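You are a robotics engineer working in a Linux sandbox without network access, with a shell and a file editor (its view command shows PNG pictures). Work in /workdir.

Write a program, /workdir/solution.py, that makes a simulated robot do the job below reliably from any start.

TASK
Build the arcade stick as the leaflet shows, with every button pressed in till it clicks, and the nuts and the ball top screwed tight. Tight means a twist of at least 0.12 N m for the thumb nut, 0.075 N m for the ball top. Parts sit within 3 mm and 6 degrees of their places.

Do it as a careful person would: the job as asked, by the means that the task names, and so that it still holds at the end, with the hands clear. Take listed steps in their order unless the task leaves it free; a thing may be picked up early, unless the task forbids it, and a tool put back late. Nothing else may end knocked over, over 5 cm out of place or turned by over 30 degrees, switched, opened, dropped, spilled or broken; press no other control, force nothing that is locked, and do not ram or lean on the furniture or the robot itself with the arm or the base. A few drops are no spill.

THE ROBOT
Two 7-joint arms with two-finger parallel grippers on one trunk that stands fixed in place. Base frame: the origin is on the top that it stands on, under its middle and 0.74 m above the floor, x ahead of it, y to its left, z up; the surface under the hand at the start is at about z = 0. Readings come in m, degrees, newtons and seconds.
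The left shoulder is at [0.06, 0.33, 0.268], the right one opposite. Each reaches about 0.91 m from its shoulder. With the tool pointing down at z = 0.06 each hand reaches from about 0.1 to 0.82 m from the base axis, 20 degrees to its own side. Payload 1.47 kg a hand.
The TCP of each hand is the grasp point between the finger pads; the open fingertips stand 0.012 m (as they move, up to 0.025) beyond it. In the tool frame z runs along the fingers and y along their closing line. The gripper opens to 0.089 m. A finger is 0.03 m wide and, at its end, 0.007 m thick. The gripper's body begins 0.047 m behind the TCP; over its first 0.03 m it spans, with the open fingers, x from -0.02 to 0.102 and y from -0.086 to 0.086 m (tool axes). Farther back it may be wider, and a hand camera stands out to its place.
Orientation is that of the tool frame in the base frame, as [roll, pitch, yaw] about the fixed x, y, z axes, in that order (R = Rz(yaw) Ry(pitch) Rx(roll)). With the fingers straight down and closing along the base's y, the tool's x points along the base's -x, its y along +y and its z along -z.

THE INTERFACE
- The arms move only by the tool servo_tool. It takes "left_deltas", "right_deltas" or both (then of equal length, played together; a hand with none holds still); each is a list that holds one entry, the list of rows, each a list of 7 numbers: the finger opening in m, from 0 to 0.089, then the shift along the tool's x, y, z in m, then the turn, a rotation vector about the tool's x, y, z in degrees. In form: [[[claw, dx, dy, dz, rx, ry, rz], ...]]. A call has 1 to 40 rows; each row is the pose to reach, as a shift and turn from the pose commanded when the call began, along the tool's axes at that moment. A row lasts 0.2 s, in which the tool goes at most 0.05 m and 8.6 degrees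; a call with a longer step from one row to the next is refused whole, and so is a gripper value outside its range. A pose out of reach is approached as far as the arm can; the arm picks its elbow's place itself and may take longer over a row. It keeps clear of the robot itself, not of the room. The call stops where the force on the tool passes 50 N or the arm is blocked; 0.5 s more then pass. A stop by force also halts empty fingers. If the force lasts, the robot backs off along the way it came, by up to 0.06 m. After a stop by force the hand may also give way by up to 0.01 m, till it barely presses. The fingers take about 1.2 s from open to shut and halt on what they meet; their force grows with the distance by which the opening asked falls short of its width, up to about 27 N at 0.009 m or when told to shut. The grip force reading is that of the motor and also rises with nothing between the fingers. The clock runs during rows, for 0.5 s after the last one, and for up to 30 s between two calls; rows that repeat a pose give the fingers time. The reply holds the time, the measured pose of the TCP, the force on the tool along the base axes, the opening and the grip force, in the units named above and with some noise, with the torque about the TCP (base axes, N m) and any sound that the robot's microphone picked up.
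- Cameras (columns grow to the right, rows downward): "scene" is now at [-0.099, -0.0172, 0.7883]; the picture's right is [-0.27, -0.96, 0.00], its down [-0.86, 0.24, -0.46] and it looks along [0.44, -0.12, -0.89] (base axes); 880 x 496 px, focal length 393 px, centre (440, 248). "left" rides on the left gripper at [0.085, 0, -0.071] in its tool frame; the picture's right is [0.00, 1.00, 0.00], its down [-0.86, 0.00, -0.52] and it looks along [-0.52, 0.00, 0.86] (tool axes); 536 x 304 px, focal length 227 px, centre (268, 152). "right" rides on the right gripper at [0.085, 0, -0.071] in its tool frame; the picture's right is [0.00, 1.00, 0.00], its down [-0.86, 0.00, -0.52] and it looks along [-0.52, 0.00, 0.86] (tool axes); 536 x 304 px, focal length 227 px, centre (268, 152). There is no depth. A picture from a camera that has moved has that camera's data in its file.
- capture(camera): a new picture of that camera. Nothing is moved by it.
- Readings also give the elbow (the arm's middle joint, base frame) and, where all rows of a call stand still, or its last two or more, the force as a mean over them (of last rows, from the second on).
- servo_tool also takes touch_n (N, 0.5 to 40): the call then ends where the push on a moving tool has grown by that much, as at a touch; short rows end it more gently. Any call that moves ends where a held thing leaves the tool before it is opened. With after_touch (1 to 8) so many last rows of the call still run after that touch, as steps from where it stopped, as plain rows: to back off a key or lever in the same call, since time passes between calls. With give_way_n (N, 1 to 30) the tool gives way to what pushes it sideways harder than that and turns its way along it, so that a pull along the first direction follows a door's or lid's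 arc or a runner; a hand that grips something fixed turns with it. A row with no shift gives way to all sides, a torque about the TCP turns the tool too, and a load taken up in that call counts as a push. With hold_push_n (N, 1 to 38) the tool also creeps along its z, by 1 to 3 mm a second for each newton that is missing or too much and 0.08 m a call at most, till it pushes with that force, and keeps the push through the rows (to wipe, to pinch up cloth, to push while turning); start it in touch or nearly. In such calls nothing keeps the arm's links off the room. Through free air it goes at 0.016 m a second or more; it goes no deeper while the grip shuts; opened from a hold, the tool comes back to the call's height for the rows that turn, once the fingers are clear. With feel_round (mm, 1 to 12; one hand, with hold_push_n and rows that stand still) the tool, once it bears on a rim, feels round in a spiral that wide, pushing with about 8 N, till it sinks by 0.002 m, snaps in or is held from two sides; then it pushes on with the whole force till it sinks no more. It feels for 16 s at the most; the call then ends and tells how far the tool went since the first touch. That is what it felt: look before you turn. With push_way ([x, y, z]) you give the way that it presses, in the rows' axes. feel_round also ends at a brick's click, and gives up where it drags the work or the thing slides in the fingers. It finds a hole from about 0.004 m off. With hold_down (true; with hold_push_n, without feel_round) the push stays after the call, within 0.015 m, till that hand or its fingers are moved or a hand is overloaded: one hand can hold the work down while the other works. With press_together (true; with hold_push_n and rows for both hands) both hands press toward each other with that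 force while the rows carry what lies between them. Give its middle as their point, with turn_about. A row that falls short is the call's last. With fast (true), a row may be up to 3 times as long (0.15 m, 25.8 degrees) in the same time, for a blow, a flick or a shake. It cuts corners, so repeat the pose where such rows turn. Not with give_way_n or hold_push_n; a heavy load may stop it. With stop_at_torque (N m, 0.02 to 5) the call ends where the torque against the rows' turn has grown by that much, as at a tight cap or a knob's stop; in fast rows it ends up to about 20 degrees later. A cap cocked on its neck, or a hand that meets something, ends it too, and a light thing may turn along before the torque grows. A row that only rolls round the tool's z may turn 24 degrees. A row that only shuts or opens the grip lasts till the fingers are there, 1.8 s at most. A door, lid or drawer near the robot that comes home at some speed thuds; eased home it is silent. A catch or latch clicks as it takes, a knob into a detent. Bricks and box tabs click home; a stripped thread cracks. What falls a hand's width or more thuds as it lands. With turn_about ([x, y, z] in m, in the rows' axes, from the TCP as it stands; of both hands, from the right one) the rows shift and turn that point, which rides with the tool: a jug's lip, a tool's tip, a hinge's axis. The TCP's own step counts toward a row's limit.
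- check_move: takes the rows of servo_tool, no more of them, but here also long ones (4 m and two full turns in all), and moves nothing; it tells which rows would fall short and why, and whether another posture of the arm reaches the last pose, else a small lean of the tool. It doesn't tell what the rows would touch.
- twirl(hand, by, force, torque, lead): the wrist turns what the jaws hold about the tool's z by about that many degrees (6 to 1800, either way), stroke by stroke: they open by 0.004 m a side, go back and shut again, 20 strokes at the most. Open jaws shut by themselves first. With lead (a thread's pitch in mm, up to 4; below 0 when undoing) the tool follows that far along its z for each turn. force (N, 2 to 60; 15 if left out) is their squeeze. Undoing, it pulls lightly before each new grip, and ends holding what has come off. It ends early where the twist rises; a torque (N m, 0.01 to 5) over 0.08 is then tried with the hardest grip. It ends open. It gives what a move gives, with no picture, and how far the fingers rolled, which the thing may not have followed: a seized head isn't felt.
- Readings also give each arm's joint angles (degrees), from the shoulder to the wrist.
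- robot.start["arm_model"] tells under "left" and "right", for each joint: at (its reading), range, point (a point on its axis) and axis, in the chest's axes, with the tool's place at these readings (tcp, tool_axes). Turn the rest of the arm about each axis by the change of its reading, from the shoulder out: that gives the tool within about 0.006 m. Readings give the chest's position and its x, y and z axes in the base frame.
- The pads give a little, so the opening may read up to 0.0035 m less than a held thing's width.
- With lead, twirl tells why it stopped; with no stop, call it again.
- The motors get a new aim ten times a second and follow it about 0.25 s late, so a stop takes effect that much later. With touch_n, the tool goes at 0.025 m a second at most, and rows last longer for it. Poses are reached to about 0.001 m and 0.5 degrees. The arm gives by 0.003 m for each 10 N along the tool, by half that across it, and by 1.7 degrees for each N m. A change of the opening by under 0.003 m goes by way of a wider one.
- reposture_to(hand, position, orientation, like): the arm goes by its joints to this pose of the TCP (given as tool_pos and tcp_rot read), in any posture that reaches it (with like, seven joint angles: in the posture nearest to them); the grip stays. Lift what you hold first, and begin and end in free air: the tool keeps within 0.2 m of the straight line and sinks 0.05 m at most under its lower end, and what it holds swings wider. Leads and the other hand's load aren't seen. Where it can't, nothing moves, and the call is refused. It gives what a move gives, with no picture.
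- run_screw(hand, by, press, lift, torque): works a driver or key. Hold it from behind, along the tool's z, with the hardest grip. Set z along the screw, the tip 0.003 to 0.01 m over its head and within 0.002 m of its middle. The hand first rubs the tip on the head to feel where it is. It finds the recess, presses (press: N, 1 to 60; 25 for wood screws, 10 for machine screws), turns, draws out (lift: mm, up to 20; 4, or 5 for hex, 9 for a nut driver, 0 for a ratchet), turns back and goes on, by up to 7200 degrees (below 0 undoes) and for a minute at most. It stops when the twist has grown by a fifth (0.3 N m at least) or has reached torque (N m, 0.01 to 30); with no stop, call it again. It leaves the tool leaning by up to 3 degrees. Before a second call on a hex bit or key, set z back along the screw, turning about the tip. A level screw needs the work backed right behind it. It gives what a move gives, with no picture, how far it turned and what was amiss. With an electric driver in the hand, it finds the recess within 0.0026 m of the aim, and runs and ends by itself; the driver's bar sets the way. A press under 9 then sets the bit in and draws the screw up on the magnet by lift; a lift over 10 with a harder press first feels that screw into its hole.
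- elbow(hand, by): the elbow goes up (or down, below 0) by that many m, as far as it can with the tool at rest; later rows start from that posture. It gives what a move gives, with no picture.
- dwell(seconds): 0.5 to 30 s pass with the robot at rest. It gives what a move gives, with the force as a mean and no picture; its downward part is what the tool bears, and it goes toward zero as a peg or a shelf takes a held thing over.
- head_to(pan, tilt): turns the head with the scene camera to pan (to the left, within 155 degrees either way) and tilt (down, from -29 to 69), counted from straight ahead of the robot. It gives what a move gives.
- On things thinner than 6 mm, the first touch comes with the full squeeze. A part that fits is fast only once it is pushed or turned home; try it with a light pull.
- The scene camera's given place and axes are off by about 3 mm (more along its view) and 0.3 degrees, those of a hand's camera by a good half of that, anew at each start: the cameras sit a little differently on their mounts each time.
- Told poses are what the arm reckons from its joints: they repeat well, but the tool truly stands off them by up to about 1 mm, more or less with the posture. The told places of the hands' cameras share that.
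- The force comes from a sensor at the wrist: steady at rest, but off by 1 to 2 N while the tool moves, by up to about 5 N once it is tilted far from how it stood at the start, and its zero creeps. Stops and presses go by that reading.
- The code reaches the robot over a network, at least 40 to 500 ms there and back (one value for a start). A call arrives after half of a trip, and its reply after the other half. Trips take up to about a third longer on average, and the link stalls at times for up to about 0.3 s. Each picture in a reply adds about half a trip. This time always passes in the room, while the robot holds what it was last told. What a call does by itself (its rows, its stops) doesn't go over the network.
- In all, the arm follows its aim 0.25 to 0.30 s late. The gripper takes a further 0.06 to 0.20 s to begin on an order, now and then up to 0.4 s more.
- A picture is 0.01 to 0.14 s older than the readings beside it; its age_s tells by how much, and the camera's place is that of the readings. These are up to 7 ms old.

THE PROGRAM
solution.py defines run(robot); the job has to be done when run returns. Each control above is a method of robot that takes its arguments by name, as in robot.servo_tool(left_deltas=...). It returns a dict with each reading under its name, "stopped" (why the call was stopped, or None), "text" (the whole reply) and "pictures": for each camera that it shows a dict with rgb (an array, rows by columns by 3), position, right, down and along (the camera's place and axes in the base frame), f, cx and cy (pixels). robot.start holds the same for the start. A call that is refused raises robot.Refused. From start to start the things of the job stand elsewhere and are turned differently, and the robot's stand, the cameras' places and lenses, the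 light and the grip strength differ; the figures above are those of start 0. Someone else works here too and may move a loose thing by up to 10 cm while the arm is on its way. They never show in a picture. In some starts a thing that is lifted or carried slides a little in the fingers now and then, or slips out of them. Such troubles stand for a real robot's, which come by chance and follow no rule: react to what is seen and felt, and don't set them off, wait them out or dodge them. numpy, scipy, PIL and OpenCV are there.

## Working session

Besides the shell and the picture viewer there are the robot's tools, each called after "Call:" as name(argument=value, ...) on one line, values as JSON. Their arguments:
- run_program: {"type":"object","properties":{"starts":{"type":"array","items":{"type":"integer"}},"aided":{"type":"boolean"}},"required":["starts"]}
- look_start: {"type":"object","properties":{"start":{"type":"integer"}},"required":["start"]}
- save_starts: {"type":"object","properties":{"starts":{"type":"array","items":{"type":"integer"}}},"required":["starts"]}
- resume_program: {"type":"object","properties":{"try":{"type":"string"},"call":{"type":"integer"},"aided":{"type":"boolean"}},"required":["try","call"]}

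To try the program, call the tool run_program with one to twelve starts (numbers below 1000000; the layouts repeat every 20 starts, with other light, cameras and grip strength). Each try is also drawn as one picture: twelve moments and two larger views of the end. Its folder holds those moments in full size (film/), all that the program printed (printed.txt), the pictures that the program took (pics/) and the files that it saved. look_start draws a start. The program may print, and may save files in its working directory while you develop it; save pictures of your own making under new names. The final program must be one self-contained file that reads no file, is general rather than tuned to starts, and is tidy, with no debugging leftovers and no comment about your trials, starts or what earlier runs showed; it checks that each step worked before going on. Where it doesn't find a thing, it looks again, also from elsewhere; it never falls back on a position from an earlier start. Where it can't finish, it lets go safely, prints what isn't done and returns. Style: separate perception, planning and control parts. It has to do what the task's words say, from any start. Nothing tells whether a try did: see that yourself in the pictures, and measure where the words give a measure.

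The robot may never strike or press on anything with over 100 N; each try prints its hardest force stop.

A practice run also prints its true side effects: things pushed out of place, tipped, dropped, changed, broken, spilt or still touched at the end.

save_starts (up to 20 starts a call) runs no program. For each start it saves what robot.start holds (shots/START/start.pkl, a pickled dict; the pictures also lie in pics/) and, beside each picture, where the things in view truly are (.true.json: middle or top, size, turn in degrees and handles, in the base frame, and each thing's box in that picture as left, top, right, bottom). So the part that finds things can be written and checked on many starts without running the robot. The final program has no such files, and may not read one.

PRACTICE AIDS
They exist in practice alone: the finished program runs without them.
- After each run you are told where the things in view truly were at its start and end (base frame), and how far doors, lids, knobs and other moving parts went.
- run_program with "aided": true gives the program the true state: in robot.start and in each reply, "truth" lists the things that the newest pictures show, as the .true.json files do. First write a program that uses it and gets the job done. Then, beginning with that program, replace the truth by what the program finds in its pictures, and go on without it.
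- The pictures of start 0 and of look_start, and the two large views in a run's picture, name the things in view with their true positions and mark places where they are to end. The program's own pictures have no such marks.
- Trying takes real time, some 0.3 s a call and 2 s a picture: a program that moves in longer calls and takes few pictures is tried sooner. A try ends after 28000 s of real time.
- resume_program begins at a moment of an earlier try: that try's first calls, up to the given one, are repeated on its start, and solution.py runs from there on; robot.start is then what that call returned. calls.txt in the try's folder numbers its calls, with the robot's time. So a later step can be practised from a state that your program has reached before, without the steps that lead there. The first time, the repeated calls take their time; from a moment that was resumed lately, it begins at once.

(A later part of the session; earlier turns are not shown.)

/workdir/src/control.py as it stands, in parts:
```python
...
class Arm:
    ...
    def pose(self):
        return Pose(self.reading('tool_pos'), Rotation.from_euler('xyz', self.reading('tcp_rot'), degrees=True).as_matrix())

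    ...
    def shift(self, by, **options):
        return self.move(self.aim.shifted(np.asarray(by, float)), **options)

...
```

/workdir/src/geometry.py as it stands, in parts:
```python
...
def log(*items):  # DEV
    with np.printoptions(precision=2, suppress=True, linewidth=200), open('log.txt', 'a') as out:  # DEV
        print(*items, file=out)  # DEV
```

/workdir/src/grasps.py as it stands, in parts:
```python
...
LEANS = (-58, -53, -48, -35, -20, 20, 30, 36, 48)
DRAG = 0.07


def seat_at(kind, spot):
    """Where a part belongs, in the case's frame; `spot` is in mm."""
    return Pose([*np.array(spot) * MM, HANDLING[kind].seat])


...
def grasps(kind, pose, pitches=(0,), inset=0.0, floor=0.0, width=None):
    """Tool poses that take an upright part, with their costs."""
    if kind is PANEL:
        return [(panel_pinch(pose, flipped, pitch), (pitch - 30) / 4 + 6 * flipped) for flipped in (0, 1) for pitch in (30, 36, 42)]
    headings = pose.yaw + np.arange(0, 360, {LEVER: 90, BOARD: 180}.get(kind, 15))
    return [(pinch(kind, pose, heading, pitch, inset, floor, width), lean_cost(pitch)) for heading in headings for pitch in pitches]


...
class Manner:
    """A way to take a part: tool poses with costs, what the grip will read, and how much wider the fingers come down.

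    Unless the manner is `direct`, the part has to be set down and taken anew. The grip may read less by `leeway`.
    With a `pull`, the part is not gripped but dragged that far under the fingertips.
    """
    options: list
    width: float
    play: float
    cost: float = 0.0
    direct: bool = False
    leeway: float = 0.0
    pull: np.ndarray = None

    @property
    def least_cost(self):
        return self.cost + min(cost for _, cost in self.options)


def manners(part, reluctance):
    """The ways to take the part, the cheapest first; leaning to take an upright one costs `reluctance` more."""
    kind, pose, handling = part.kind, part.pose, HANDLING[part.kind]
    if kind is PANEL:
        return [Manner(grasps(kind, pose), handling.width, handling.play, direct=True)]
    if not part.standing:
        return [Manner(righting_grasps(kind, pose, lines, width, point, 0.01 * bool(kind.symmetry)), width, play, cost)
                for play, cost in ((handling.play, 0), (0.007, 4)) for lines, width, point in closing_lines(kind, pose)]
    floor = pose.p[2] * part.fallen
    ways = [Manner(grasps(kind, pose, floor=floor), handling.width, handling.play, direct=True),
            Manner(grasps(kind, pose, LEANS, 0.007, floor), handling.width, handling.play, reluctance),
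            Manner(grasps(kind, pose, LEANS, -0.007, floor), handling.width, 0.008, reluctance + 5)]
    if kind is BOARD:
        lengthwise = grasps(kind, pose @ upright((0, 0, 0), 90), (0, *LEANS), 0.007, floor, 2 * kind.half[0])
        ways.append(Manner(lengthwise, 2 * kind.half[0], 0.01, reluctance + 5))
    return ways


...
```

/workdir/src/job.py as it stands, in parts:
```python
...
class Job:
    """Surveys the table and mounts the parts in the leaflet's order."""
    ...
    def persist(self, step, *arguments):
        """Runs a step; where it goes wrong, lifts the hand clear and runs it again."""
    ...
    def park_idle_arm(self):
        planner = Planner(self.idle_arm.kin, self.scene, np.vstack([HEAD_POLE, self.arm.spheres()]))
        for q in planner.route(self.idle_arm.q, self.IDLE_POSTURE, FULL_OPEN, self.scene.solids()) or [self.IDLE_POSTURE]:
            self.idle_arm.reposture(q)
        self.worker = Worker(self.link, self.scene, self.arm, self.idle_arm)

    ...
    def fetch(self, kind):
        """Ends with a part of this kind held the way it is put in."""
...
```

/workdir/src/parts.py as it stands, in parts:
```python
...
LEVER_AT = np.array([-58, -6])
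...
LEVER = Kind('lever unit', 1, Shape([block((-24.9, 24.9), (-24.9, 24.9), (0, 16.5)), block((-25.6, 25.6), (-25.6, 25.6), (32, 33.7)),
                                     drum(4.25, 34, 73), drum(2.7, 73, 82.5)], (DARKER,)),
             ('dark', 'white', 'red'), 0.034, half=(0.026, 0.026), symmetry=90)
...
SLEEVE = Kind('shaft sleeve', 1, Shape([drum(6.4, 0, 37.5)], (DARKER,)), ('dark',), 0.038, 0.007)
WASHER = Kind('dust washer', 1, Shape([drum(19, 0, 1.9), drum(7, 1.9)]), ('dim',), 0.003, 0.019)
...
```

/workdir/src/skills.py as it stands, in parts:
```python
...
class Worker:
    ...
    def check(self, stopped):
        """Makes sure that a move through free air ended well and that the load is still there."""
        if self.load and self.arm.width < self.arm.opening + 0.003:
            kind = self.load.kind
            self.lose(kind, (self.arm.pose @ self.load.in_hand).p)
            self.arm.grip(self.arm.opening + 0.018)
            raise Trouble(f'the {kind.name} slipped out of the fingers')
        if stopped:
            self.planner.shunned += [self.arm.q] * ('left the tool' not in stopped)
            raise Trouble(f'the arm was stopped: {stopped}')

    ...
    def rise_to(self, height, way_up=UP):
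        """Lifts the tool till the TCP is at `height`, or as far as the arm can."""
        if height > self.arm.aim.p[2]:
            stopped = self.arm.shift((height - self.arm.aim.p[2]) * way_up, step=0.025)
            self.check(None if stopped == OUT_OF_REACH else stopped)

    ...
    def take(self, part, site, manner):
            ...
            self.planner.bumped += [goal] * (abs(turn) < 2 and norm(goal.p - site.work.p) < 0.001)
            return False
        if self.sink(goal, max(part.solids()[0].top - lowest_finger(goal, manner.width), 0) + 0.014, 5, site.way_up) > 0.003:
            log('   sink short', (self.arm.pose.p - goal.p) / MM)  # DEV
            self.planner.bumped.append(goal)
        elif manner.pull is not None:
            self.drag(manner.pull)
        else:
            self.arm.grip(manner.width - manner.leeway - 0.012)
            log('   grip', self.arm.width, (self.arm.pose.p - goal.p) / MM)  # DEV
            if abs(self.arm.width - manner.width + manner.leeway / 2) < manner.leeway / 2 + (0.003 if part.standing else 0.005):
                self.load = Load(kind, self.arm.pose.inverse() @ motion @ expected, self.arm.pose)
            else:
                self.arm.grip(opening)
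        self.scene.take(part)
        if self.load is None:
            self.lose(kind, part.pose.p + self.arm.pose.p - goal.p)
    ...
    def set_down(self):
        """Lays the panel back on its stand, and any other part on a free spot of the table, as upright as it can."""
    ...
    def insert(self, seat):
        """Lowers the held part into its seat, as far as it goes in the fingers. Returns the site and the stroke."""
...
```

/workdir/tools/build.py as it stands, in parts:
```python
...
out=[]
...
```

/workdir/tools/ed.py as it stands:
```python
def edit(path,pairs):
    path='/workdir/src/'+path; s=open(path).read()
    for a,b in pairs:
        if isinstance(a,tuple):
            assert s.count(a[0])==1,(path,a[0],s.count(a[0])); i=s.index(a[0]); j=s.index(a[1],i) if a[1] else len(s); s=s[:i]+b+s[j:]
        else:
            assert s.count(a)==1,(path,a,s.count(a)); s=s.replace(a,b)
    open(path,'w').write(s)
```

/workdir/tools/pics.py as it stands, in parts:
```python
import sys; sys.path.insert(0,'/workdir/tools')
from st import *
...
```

```bash
cd /workdir
cat > /tmp/e.py <<'E'
import sys; sys.path.insert(0,'/workdir/tools')
from ed import edit
edit('grasps.py',[("""    With a `pull`, the part is not gripped but dragged that far under the fingertips.
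""","""    The fingers are told to shut further by `squeeze`. With a `pull`, the part is not gripped but dragged that far under them.
"""),
("""    pull: np.ndarray = None
""","""    squeeze: float = 0.012
    pull: np.ndarray = None
"""),
("""    floor = pose.p[2] * part.fallen
""","""    floor = pose.p[2] * part.fallen
    if kind is WASHER and part.fallen:
        return [Manner(grasps(kind, pose, floor=floor), handling.width, 0.01, direct=True, squeeze=TIP_SQUEEZE)]
"""),
("DRAG = 0.07\n","DRAG = 0.07\nTIP_SQUEEZE = 0.004\n")])
edit('skills.py',[("manner.width - manner.leeway - 0.012)","manner.width - manner.leeway - manner.squeeze)"),
("self.arm.width < self.arm.opening + 0.003:","self.arm.width < self.arm.opening + 0.0012:")])
E
python3 /tmp/e.py
cat > exp/washer3.py <<'E'
TIME_CAP=800
def run(robot):
    job=Job(robot); job.park_idle_arm(); job.persist(job.survey); w=job.worker; sc=job.scene; arm=w.arm
    for kind in (LEVER,SLEEVE): job.persist(job.mount,kind,seat_at(kind,LEVER_AT))
    job.persist(job.fetch,WASHER); w.set_down(); out=[]
    while job.link.reply['time']<520:
        log('STEP',job.link.calls,job.link.reply['time']); job.deadline=1e9
        try:
            job.fetch(WASHER); site,_=w.insert(seat_at(WASHER,LEVER_AT)); out.append('in')
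            w.check(arm.shift((0,0,0.04),step=0.005)); w.rise_to(0.15); w.set_down()
        except Trouble as e:
            log('TROUBLE',e); out.append(str(e)[16:]); w.rise_to(0.17)
            if w.load: w.set_down()
    print(out)
E
python3 tools/build.py dev exp/washer3.py
```

```text
2611 lines
```

Call:
run_program(starts=[140,142,144,145,147,148])

```text
start 140: the program ran to its end; ended at 529 s after 316 calls; force stops 0; side effects: none; picture: runs/051_start140/film.png
truly, at the start (base frame, m): encoder board middle [0.477, 0.232, 0.006], turned 29.0 degrees; lever unit middle [0.443, -0.051, 0.042], turned 17.0 degrees; control panel middle [0.283, 0.132, 0.014], turned 3.0 degrees; shaft sleeve middle [0.459, 0.006, 0.019], turned 106.0 degrees; dust washer middle [0.46, 0.071, 0.011], turned 83.0 degrees; thumb nut middle [0.379, -0.039, 0.008], turned -54.0 degrees; thumb nut middle [0.072, -0.153, 0.008], turned 117.0 degrees; thumb nut middle [0.458, -0.175, 0.008], turned -7.0 degrees; thumb nut middle [0.447, -0.38, 0.008], turned 82.0 degrees; orange button middle [0.405, -0.195, 0.014], turned -50.0 degrees; orange button middle [0.339, -0.371, 0.014], turned 128.0 degrees; teal button middle [0.317, -0.244, 0.014], turned -13.0 degrees; teal button middle [0.117, -0.216, 0.014], turned -159.0 degrees; teal button middle [0.218, -0.304, 0.014], turned 118.0 degrees; white button middle [0.149, -0.055, 0.014], turned 134.0 degrees; white button middle [0.259, -0.235, 0.014], turned -132.0 degrees
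truly, at the end (base frame, m): encoder board middle [0.477, 0.232, 0.006], turned 29.0 degrees; lever unit middle [0.258, -0.022, 0.05], turned 0.0 degrees; control panel middle [0.283, 0.132, 0.014], turned 3.0 degrees; shaft sleeve middle [0.258, -0.022, 0.061], turned 136.0 degrees; dust washer middle [0.439, 0.0, 0.001], turned 98.0 degrees; thumb nut middle [0.379, -0.039, 0.008], turned -54.0 degrees; thumb nut middle [0.072, -0.153, 0.008], turned 117.0 degrees; thumb nut middle [0.458, -0.175, 0.008], turned -7.0 degrees; thumb nut middle [0.447, -0.38, 0.008], turned 82.0 degrees; orange button middle [0.283, -0.449, 0.014], turned -98.0 degrees; orange button middle [0.405, -0.195, 0.014], turned -50.0 degrees; orange button middle [0.339, -0.371, 0.014], turned 128.0 degrees; teal button middle [0.317, -0.244, 0.014], turned -13.0 degrees; teal button middle [0.117, -0.216, 0.014], turned -159.0 degrees; teal button middle [0.218, -0.304, 0.014], turned 118.0 degrees; white button middle [0.149, -0.055, 0.014], turned 134.0 degrees
['in', 'in', 'in', 'in', 'in', 'in', 'in', 'in']

start 142: the program ran to its end; ended at 529 s after 320 calls; force stops 0; side effects: none; picture: runs/051_start142/film.png
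truly, at the start (base frame, m): encoder board middle [0.478, -0.355, 0.006], turned 58.0 degrees; lever unit middle [0.419, -0.246, 0.042], turned -180.0 degrees; control panel middle [0.224, -0.145, 0.014], turned 2.0 degrees; shaft sleeve middle [0.501, -0.682, 0.019], turned -95.0 degrees; dust washer middle [0.399, -0.172, 0.011], turned 83.0 degrees; thumb nut middle [0.422, -0.488, 0.008], turned -49.0 degrees; thumb nut middle [0.409, -0.577, 0.008], turned -176.0 degrees; thumb nut middle [0.409, -0.725, 0.008], turned 112.0 degrees; thumb nut middle [0.463, -0.461, 0.008], turned 11.0 degrees; orange button middle [0.323, -0.719, 0.014], turned 92.0 degrees; orange button middle [0.291, -0.629, 0.014], turned -143.0 degrees; orange button middle [0.202, -0.723, 0.014], turned 25.0 degrees; teal button middle [0.2, -0.642, 0.014], turned -86.0 degrees; teal button middle [0.007, -0.629, 0.014], turned -70.0 degrees; teal button middle [0.124, -0.677, 0.014], turned 138.0 degrees; white button middle [0.155, -0.272, 0.014], turned 99.0 degrees
truly, at the end (base frame, m): encoder board middle [0.478, -0.355, 0.006], turned 58.0 degrees; lever unit middle [0.259, -0.323, 0.05], turned 180.0 degrees; control panel middle [0.224, -0.145, 0.014], turned 2.0 degrees; shaft sleeve middle [0.259, -0.323, 0.061], turned -33.0 degrees; dust washer middle [0.44, -0.255, 0.001], turned 43.0 degrees; thumb nut middle [0.422, -0.488, 0.008], turned -49.0 degrees; thumb nut middle [0.409, -0.577, 0.008], turned -176.0 degrees; thumb nut middle [0.409, -0.725, 0.008], turned 112.0 degrees; thumb nut middle [0.463, -0.461, 0.008], turned 11.0 degrees; teal button middle [0.007, -0.629, 0.014], turned -70.0 degrees; teal button middle [0.124, -0.677, 0.014], turned 138.0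 degrees; white button middle [0.155, -0.272, 0.014], turned 99.0 degrees; ball top middle [0.504, -0.61, 0.016], turned -145.0 degrees; washer stand middle [0.399, -0.172, 0.008], turned 83.0 degrees; arcade stick leaflet middle [0.642, -0.388, 0.133], turned -90.0 degrees; arcade stick case middle [0.265, -0.38, 0.031], turned -90.0 degrees
['in', 'slipped out of the fingers', 'in', 'in', 'slipped out of the fingers', 'in', 'in']

start 144: the program ran to its end; ended at 529 s after 291 calls; force stops 0; side effects: none; picture: runs/051_start144/film.png
truly, at the start (base frame, m): encoder board middle [0.4, 0.024, 0.006], turned -28.0 degrees; lever unit middle [0.411, -0.181, 0.042], turned -137.0 degrees; control panel middle [0.178, -0.057, 0.014], turned -5.0 degrees; shaft sleeve middle [0.423, -0.48, 0.019], turned 9.0 degrees; dust washer middle [0.502, -0.126, 0.011], turned 98.0 degrees; thumb nut middle [0.337, -0.436, 0.008], turned 177.0 degrees; thumb nut middle [0.264, -0.511, 0.008], turned -162.0 degrees; thumb nut middle [0.045, -0.493, 0.008], turned 20.0 degrees; thumb nut middle [0.282, -0.426, 0.008], turned 119.0 degrees; orange button middle [0.506, -0.361, 0.014], turned 178.0 degrees; orange button middle [0.194, -0.503, 0.014], turned -121.0 degrees; orange button middle [0.343, -0.647, 0.014], turned 130.0 degrees; teal button middle [0.483, -0.493, 0.014], turned -56.0 degrees; teal button middle [0.537, -0.584, 0.014], turned 57.0 degrees; teal button middle [0.13, -0.584, 0.014], turned 164.0 degrees; white button middle [0.197, -0.593, 0.014], turned -140.0 degrees
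truly, at the end (base frame, m): encoder board middle [0.4, 0.024, 0.006], turned -28.0 degrees; lever unit middle [0.259, -0.221, 0.05], turned -90.0 degrees; control panel middle [0.178, -0.057, 0.014], turned -5.0 degrees; shaft sleeve middle [0.26, -0.221, 0.061], turned 56.0 degrees; dust washer middle [0.261, -0.221, 0.078], turned 113.0 degrees; thumb nut middle [0.337, -0.436, 0.008], turned 177.0 degrees; thumb nut middle [0.264, -0.511, 0.008], turned -162.0 degrees; thumb nut middle [0.282, -0.426, 0.008], turned 119.0 degrees; orange button middle [0.506, -0.361, 0.014], turned 178.0 degrees; orange button middle [0.194, -0.503, 0.014], turned -121.0 degrees; teal button middle [0.483, -0.493, 0.014], turned -56.0 degrees; teal button middle [0.13, -0.584, 0.014], turned 164.0 degrees; white button middle [0.197, -0.593, 0.014], turned -140.0 degrees; white button middle [0.404, -0.296, 0.014], turned -64.0 degrees; white button middle [0.38, -0.583, 0.014], turned 155.0 degrees; ball top middle [0.503, -0.193, 0.016], turned 93.0 degrees
['slipped out of the fingers', 'in', 'in', 'slipped out of the fingers', 'in', 'slipped out of the fingers']

start 145: the program ran to its end; ended at 527 s after 331 calls; force stops 0; side effects: none; picture: runs/051_start145/film.png
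truly, at the start (base frame, m): encoder board middle [0.375, -0.043, 0.006], turned 65.0 degrees; lever unit middle [0.412, -0.153, 0.042], turned -31.0 degrees; control panel middle [0.203, -0.06, 0.014], turned -6.0 degrees; shaft sleeve middle [0.43, -0.375, 0.019], turned -179.0 degrees; dust washer middle [0.495, -0.052, 0.011], turned 103.0 degrees; thumb nut middle [0.49, -0.354, 0.008], turned -51.0 degrees; thumb nut middle [0.356, -0.43, 0.008], turned -87.0 degrees; thumb nut middle [0.391, -0.232, 0.008], turned -12.0 degrees; thumb nut middle [0.382, -0.595, 0.008], turned 157.0 degrees; orange button middle [0.288, -0.656, 0.014], turned 5.0 degrees; orange button middle [0.12, -0.577, 0.014], turned 162.0 degrees; orange button middle [0.471, -0.471, 0.014], turned -77.0 degrees; teal button middle [0.3, -0.513, 0.014], turned -64.0 degrees; teal button middle [0.162, -0.473, 0.014], turned -18.0 degrees; teal button middle [0.454, -0.289, 0.014], turned -144.0 degrees; white button middle [0.382, -0.481, 0.014], turned 28.0 degrees
truly, at the end (base frame, m): encoder board middle [0.375, -0.043, 0.006], turned 65.0 degrees; lever unit middle [0.258, -0.223, 0.05], turned 0.0 degrees; control panel middle [0.203, -0.06, 0.014], turned -6.0 degrees; shaft sleeve middle [0.259, -0.222, 0.061], turned -152.0 degrees; dust washer middle [0.433, -0.181, 0.001], turned -166.0 degrees; thumb nut middle [0.49, -0.354, 0.008], turned -51.0 degrees; thumb nut middle [0.356, -0.43, 0.008], turned -87.0 degrees; thumb nut middle [0.391, -0.232, 0.008], turned -12.0 degrees; thumb nut middle [0.382, -0.595, 0.008], turned 157.0 degrees; orange button middle [0.288, -0.656, 0.014], turned 5.0 degrees; orange button middle [0.12, -0.577, 0.014], turned 162.0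 degrees; orange button middle [0.471, -0.471, 0.014], turned -77.0 degrees; teal button middle [0.3, -0.513, 0.014], turned -64.0 degrees; teal button middle [0.162, -0.473, 0.014], turned -18.0 degrees; teal button middle [0.454, -0.289, 0.014], turned -144.0 degrees; white button middle [0.382, -0.481, 0.014], turned 28.0 degrees
['in', 'in', 'in', 'in', 'in', 'in', 'in', 'in', 'slipped out of the fingers']

start 147: the program ran to its end; ended at 525 s after 273 calls; force stops 0; side effects: none; picture: runs/051_start147/film.png
truly, at the start (base frame, m): encoder board middle [0.389, 0.134, 0.006], turned -122.0 degrees; lever unit middle [0.405, -0.122, 0.042], turned -62.0 degrees; control panel middle [0.196, 0.048, 0.014], turned 5.0 degrees; shaft sleeve middle [0.499, -0.232, 0.019], turned -145.0 degrees; dust washer middle [0.499, -0.086, 0.011], turned 93.0 degrees; thumb nut middle [0.409, -0.514, 0.008], turned -176.0 degrees; thumb nut middle [0.319, -0.401, 0.008], turned -86.0 degrees; thumb nut middle [0.28, -0.326, 0.008], turned -113.0 degrees; orange button middle [0.418, -0.362, 0.014], turned -88.0 degrees; orange button middle [0.09, -0.221, 0.014], turned 83.0 degrees; teal button middle [0.303, -0.457, 0.014], turned 78.0 degrees; teal button middle [0.447, -0.279, 0.014], turned 21.0 degrees; white button middle [0.037, -0.177, 0.014], turned 36.0 degrees; white button middle [0.416, -0.461, 0.014], turned 97.0 degrees; white button middle [0.15, -0.189, 0.014], turned -29.0 degrees; ball top middle [0.404, -0.222, 0.016], turned -169.0 degrees
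truly, at the end (base frame, m): encoder board middle [0.389, 0.134, 0.006], turned -122.0 degrees; lever unit middle [0.259, -0.122, 0.05], turned 0.0 degrees; control panel middle [0.196, 0.048, 0.014], turned 5.0 degrees; shaft sleeve middle [0.259, -0.123, 0.061], turned -111.0 degrees; dust washer middle [0.304, -0.098, 0.016], turned -58.0 degrees; thumb nut middle [0.409, -0.514, 0.008], turned -176.0 degrees; thumb nut middle [0.319, -0.401, 0.008], turned -86.0 degrees; thumb nut middle [0.28, -0.326, 0.008], turned -113.0 degrees; orange button middle [0.235, -0.347, 0.014], turned -1.0 degrees; orange button middle [0.418, -0.362, 0.014], turned -88.0 degrees; orange button middle [0.09, -0.221, 0.014], turned 83.0 degrees; teal button middle [0.303, -0.457, 0.014], turned 78.0 degrees; teal button middle [0.447, -0.279, 0.014], turned 21.0 degrees; white button middle [0.037, -0.177, 0.014], turned 36.0 degrees; white button middle [0.416, -0.461, 0.014], turned 97.0 degrees; white button middle [0.15, -0.189, 0.014], turned -29.0 degrees
['in', 'in', 'in', 'in', 'slipped out of the fingers', 's to be seen within reach', 's to be seen within reach']

start 148: the program ran to its end; ended at 555 s after 216 calls; force stops 0; side effects: none; picture: runs/051_start148/film.png
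truly, at the start (base frame, m): encoder board middle [0.482, 0.117, 0.006], turned -80.0 degrees; lever unit middle [0.436, -0.165, 0.042], turned 156.0 degrees; control panel middle [0.293, 0.029, 0.014], turned 4.0 degrees; shaft sleeve middle [0.497, 0.051, 0.019], turned 23.0 degrees; dust washer middle [0.447, 0.031, 0.011], turned 87.0 degrees; thumb nut middle [0.418, -0.417, 0.008], turned 175.0 degrees; thumb nut middle [0.343, -0.345, 0.008], turned 143.0 degrees; thumb nut middle [0.232, -0.533, 0.008], turned 56.0 degrees; orange button middle [0.488, -0.235, 0.014], turned -15.0 degrees; orange button middle [0.382, -0.277, 0.014], turned 148.0 degrees; teal button middle [0.245, -0.429, 0.014], turned 79.0 degrees; teal button middle [0.339, -0.402, 0.014], turned -69.0 degrees; teal button middle [0.38, -0.484, 0.014], turned 93.0 degrees; white button middle [0.178, -0.419, 0.014], turned -52.0 degrees; white button middle [0.307, -0.552, 0.014], turned 71.0 degrees; ball top middle [0.458, -0.038, 0.016], turned 27.0 degrees
truly, at the end (base frame, m): encoder board middle [0.482, 0.117, 0.006], turned -80.0 degrees; lever unit middle [0.26, -0.122, 0.05], turned 180.0 degrees; control panel middle [0.299, 0.037, 0.014], turned 7.0 degrees; shaft sleeve middle [0.259, -0.122, 0.061], turned 16.0 degrees; dust washer middle [0.381, -0.159, 0.001], turned -170.0 degrees; thumb nut middle [0.418, -0.417, 0.008], turned 175.0 degrees; thumb nut middle [0.343, -0.345, 0.008], turned 143.0 degrees; thumb nut middle [0.098, -0.167, 0.008], turned -118.0 degrees; orange button middle [0.488, -0.235, 0.014], turned -15.0 degrees; orange button middle [0.382, -0.277, 0.014], turned 148.0 degrees; orange button middle [0.067, -0.517, 0.014], turned -172.0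 degrees; teal button middle [0.339, -0.402, 0.014], turned -69.0 degrees; teal button middle [0.38, -0.484, 0.014], turned 93.0 degrees; white button middle [0.092, -0.111, 0.014], turned -176.0 degrees; white button middle [0.178, -0.419, 0.014], turned -52.0 degrees; white button middle [0.307, -0.552, 0.014], turned 71.0 degrees
['slipped out of the fingers', 'slipped out of the fingers', 'slipped out of the fingers']
```

```bash
cd /workdir; for r in 148 144 142 147 145; do echo == $r; sed -n '/^STEP [0-9]/,$p' runs/051_start$r/log.txt | grep -E "STEP|grip|  held \[|left the|TROUBLE|dab|sink" | cut -c1-120 | awk '/STEP/{if(t)printf "%s",b; b="";t=0} {b=b $0 "\n"} /TROUBLE/{t=1} END{if(t)printf "%s",b}' | awk '/dab/{n++; l=$0; next} {if(n){print n" dabs, last" l; n=0} print}'; done; sed -n '/^STEP [0-9]/,$p' runs/051_start148/log.txt | head -70 | cut -c1-150
```

```text
== 148
STEP 89 186.9
   grip 0.0372 [0.94 0.27 2.78]
     # 98 reposture_to 202.3 ['stopped (right hand): the held thing left the tool'] [-0.1  0.   0.2]
TROUBLE the dust washer slipped out of the fingers
STEP 101 206.8
   grip 0.0352 [1.03 1.25 2.88]
     # 123 reposture_to 251.9 ['stopped (right hand): the held thing left the tool'] [-0.2  0.   0.1]
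TROUBLE the dust washer slipped out of the fingers
STEP 125 254.6
   grip 0.0352 [ 0.19 -0.15  0.43]
     # 214 servo_tool 551.5 ['stopped in row 1 (right hand): the held thing left the tool'] [ 0.  -0.1  0.6]
TROUBLE the dust washer slipped out of the fingers
== 144
STEP 89 159.6
   grip 0.0372 [0.19 0.13 2.88]
     # 97 servo_tool 172.0 ['stopped in row 4 (right hand): the held thing left the tool'] [ 1.  -0.2  3.2]
TROUBLE the dust washer slipped out of the fingers
STEP 195 353.2
   grip 0.038 [ 0.08 -0.19  2.48]
     # 216 servo_tool 392.5 ['stopped in row 3 (right hand): the held thing left the tool'] [ 1.7 -0.8  1.3]
TROUBLE the dust washer slipped out of the fingers
STEP 261 474.6
   grip 0.0363 [0.79 0.96 2.58]
   held [ 0.12  0.69 -0.  ] [ 259.62 -221.6   130.4 ] 0.4 lean 0.0 0.82 0.8 
TROUBLE the dust washer slipped out of the fingers
== 142
STEP 120 190.1
   grip 0.0348 [0.96 0.22 4.78]
     # 128 servo_tool 200.7 ['stopped in row 3 (right hand): the held thing left the tool'] [0.3 0.5 0.6]
TROUBLE the dust washer slipped out of the fingers
STEP 173 277.2
   grip 0.0376 [0.04 1.16 2.28]
   held [ 0.16 -1.17 -0.  ] [ 258.26 -320.48  129.9 ] 0.0 lean 0.1 0.74 0.85 
3 dabs, last   dab [ 0.04 -0.49  0.  ] -0.2 [0.26 0.04] 
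     # 213 servo_tool 345.6 ['heard: thud', 'stopped in row 6 (right hand): the held thing left the tool'] [ 0.1 -0.2  0
TROUBLE the dust washer slipped out of the fingers
== 147
STEP 163 277.3
   grip 0.0352 [-0.25  1.01  2.48]
   held [ 0.69 -0.75 -0.  ] [ 258.33 -120.99  130.2 ] -0.2 lean 0.1 0.74 0.77 
1 dabs, last   dab [0. 0. 0.] -0.1 [-0.14  0.05] 
     # 181 reposture_to 307.8 ['stopped (right hand): the held thing left the tool'] [-0.4 -0.1 -0.5]
TROUBLE the dust washer slipped out of the fingers
STEP 183 310.0
TROUBLE no dust washer is to be seen within reach
STEP 235 430.3
TROUBLE no dust washer is to be seen within reach
== 145
STEP 321 513.2
   grip 0.0353 [-0.02  0.29  2.38]
TROUBLE the dust washer slipped out of the fingers
STEP 89 186.9
 approach dust washer [ 410.31 -179.45    0.  ]  0 0.5 0.0375 0.01 0.0 None
  picture 93 191.4 [ 410.2 -180.   117. ] [ 50.  -8. -27. 145.  -6.  42. -18.]
   fallen seen [ 0.45 -0.22  0.  ] 0.96 1.0
   seen [ 410.76 -179.67    0.  ] 0.0 2.0 
   grip 0.0372 [0.94 0.27 2.78]
 hover dust washer 2.1 0.0
     # 98 reposture_to 202.3 ['stopped (right hand): the held thing left the tool'] [-0.1  0.   0.2]
   posture off [ 53.2 -29.2  -8.7 157.1  -5.6  51.4 -22.7] [ 56. -32.  -9. 158.  -6.  53. -24.]
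TROUBLE the dust washer slipped out of the fingers
STEP 101 206.8
SEEK dust washer [ 365.89 -149.98] 101
  picture 105 213.0 [ 329.8 -150.4  185. ] [ 36. -44.   8. 169. -28.  34.  63.]
   strays dust washer [(310, -129, 12, 15, 0.79, 1.0), (210, -225, 23, 54, 0.65, 1.0)]
  picture 108 221.0 [ 329.6 -140.4  121.6] [ 32. -18.   3. 154.   1.  44.  64.]
  picture 111 227.2 [ 321.3 -109.4  121.4] [ 26. -15.  14. 152.   6.  44. -24.]
  picture 114 232.9 [ 289.8 -117.8  122. ] [  33.  -22.   10.  157.    5.   44. -111.]
   identify dust washer [ 310.09 -129.28    7.56] axis [-0.   -0.01  1.  ] 0.6 0.7 0.9
    
 approach dust washer [ 310.09 -129.28    8.  ]  0 8.0 0.0375 0.01 0.0 None
  picture 118 240.1 [ 310.2 -129.2  124.7] [  50.  -20.  -11.  155.   -6.   45. -136.]
   fallen seen [-0.42  0.12  0.  ] 0.76 1.0
   seen [ 309.67 -129.15    8.  ] 0.0 2.0 
   grip 0.0352 [1.03 1.25 2.88]
 hover dust washer 2.3 0.0
     # 123 reposture_to 251.9 ['stopped (right hand): the held thing left the tool'] [-0.2  0.   0.1]
   posture off [  34.2  -32.    12.3  158.2    8.2   53.1 -140.1] [  33.  -32.   14.  158.    9.   53. -141.]
TROUBLE the dust washer slipped out of the fingers
STEP 125 254.6
SEEK dust washer [ 258.92 -120.57] 125
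  picture 129 260.5 [ 295.  -120.6  185.2] [  87.  -10.  -55.  130.    9.   81. -149.]
   strays dust washer [(256, -55, 13, 43, 0.66, 1.0), (256, -55, 14, 16, 0.62, 1.0), (257, -55, 10, 0, 0.6, 1.0)]
  picture 132 269.1 [236.5 -45.  122.1] [ 81. -18. -23. 153. -10.  44. -84.]
  picture 135 275.1 [267.6 -35.9 122.5] [ 74. -12. -19. 148.  -5.  44.  -1.]
  picture 138 281.4 [251.2 -52.6 124.7] [ 74. -16. -11. 152. -25.  47. 111.]
   identify dust washer [256.04 -53.44  10.69] axis [ 0.04 -0.61  0.79] 38.0 0.76 1.0
    
 no grasp dust washer [256.04 -53.44  10.69]
 approach dust washer [256.04 -53.44  10.69] leaning 30 3.1 0.004 0.0 0.0 [0.07 0.   0.  ]
  picture 142 314.9 [269.2 -28.6 143.5] [ 30.   7.  16. 124.  15.  76.  97.]
   fallen seen [ 0.38 -0.91  0.  ] 0.58 1.0
   seen [256.42 -54.36  10.69] -0.1 2.0 
   dragged [ 69.81  -0.19 -15.6 ] [-2.1 -2.5  3.9] [ 29.  24.  13. 121.  10.  62.  93.]
SEEK dust washer [326.96 -54.46] 146
  picture 150 335.7 [291.1 -54.5 185.3] [ 53. -28.   9. 157. -36.  41.  87.]
   strays dust washer [(297, -52, 13, 36, 0.82, 1.0), (297, -52, 13, 37, 0.81, 1.0), (298, -52, 19, 38, 0.8, 1.0), (264, -265, 22, 47, 0.67, 1.0)]
  picture 153 343.5 [316.8 -63.7 122.3] [ 63. -10. -17. 146.  -4.  43.  79.]
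  picture 156 350.0 [297.1 -29.7 122.4] [ 66.  -8. -15. 144.  -3.  43. -36.]
  picture 159 356.0 [277.4 -63.8 122.6] [  83.  -18.  -33.  151.  -13.   44. -149.]
   identify dust washer [297.4  -52.39   8.67] axis [ 0.03 -0.5   0.87] 29.9 0.63 1.0
    
 no grasp dust washer [297.4  -52.39   8.67]
 approach dust washer [297.4  -52.39   8.67] leaning 30 6.4 0.004 0.0 0.0 [0.07 0.   0.  ]
  picture 163 388.9 [308.  -35.5 140.2] [  46.   11.   -4.  118.   15.   78. -113.]
   fallen seen [0.31 0.03 0.  ] 0.85 0.87
   seen [297.71 -52.36   8.67] -0.0 2.0 
   dragged [68.93 -0.38 -9.4 ] [-2.5 -2.7  4.9] [  41.   27.   -3.  114.   15.   67. -119.]
SEEK dust washer [366.26 -52.95] 167
  picture 171 409.7 [402.1 -53.  185.3] [  24.   18.    7.  101.   13.   88. -152.]
   strays dust washer [(345, -49, 13, 34, 0.72, 1.0), (345, -49, 14, 34, 0.71, 1.0), (212, -183, 22, 53, 0.57, 1.0)]
  picture 174 418.3 [322.2 -49.2 122.4] [   5.   -9.   42.  144.    9.   44. -140.]
  picture 177 427.6 [345.2 -72.  122.6] [ -4. -10.  46. 144.  10.  44. 124.]
  picture 181 433.7 [368.3 -49.4 122.6] [-48.  24.  93. 135. -33.  51.  67.]
   identify dust washer [344.36 -48.06   7.67] axis [ 0.05 -0.43  0.9 ] 25.7 0.75 1.0
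    
 no grasp dust washer [344.36 -48.06   7.67]
 approach dust washer [344.36 -48.06   7.67] leaning 30 6.8 0.004 0.0 0.0 [ 0.06 -0.04  0.  ]
  picture 185 467.0 [356.7 -46.4 140.3] [-12.   9.  44. 126.  22.  64.  90.]
   fallen seen [ 0.04 -0.33  0.  ] 0.86 1.0
   seen [344.39 -48.39   7.67] -0.8 2.0 
```

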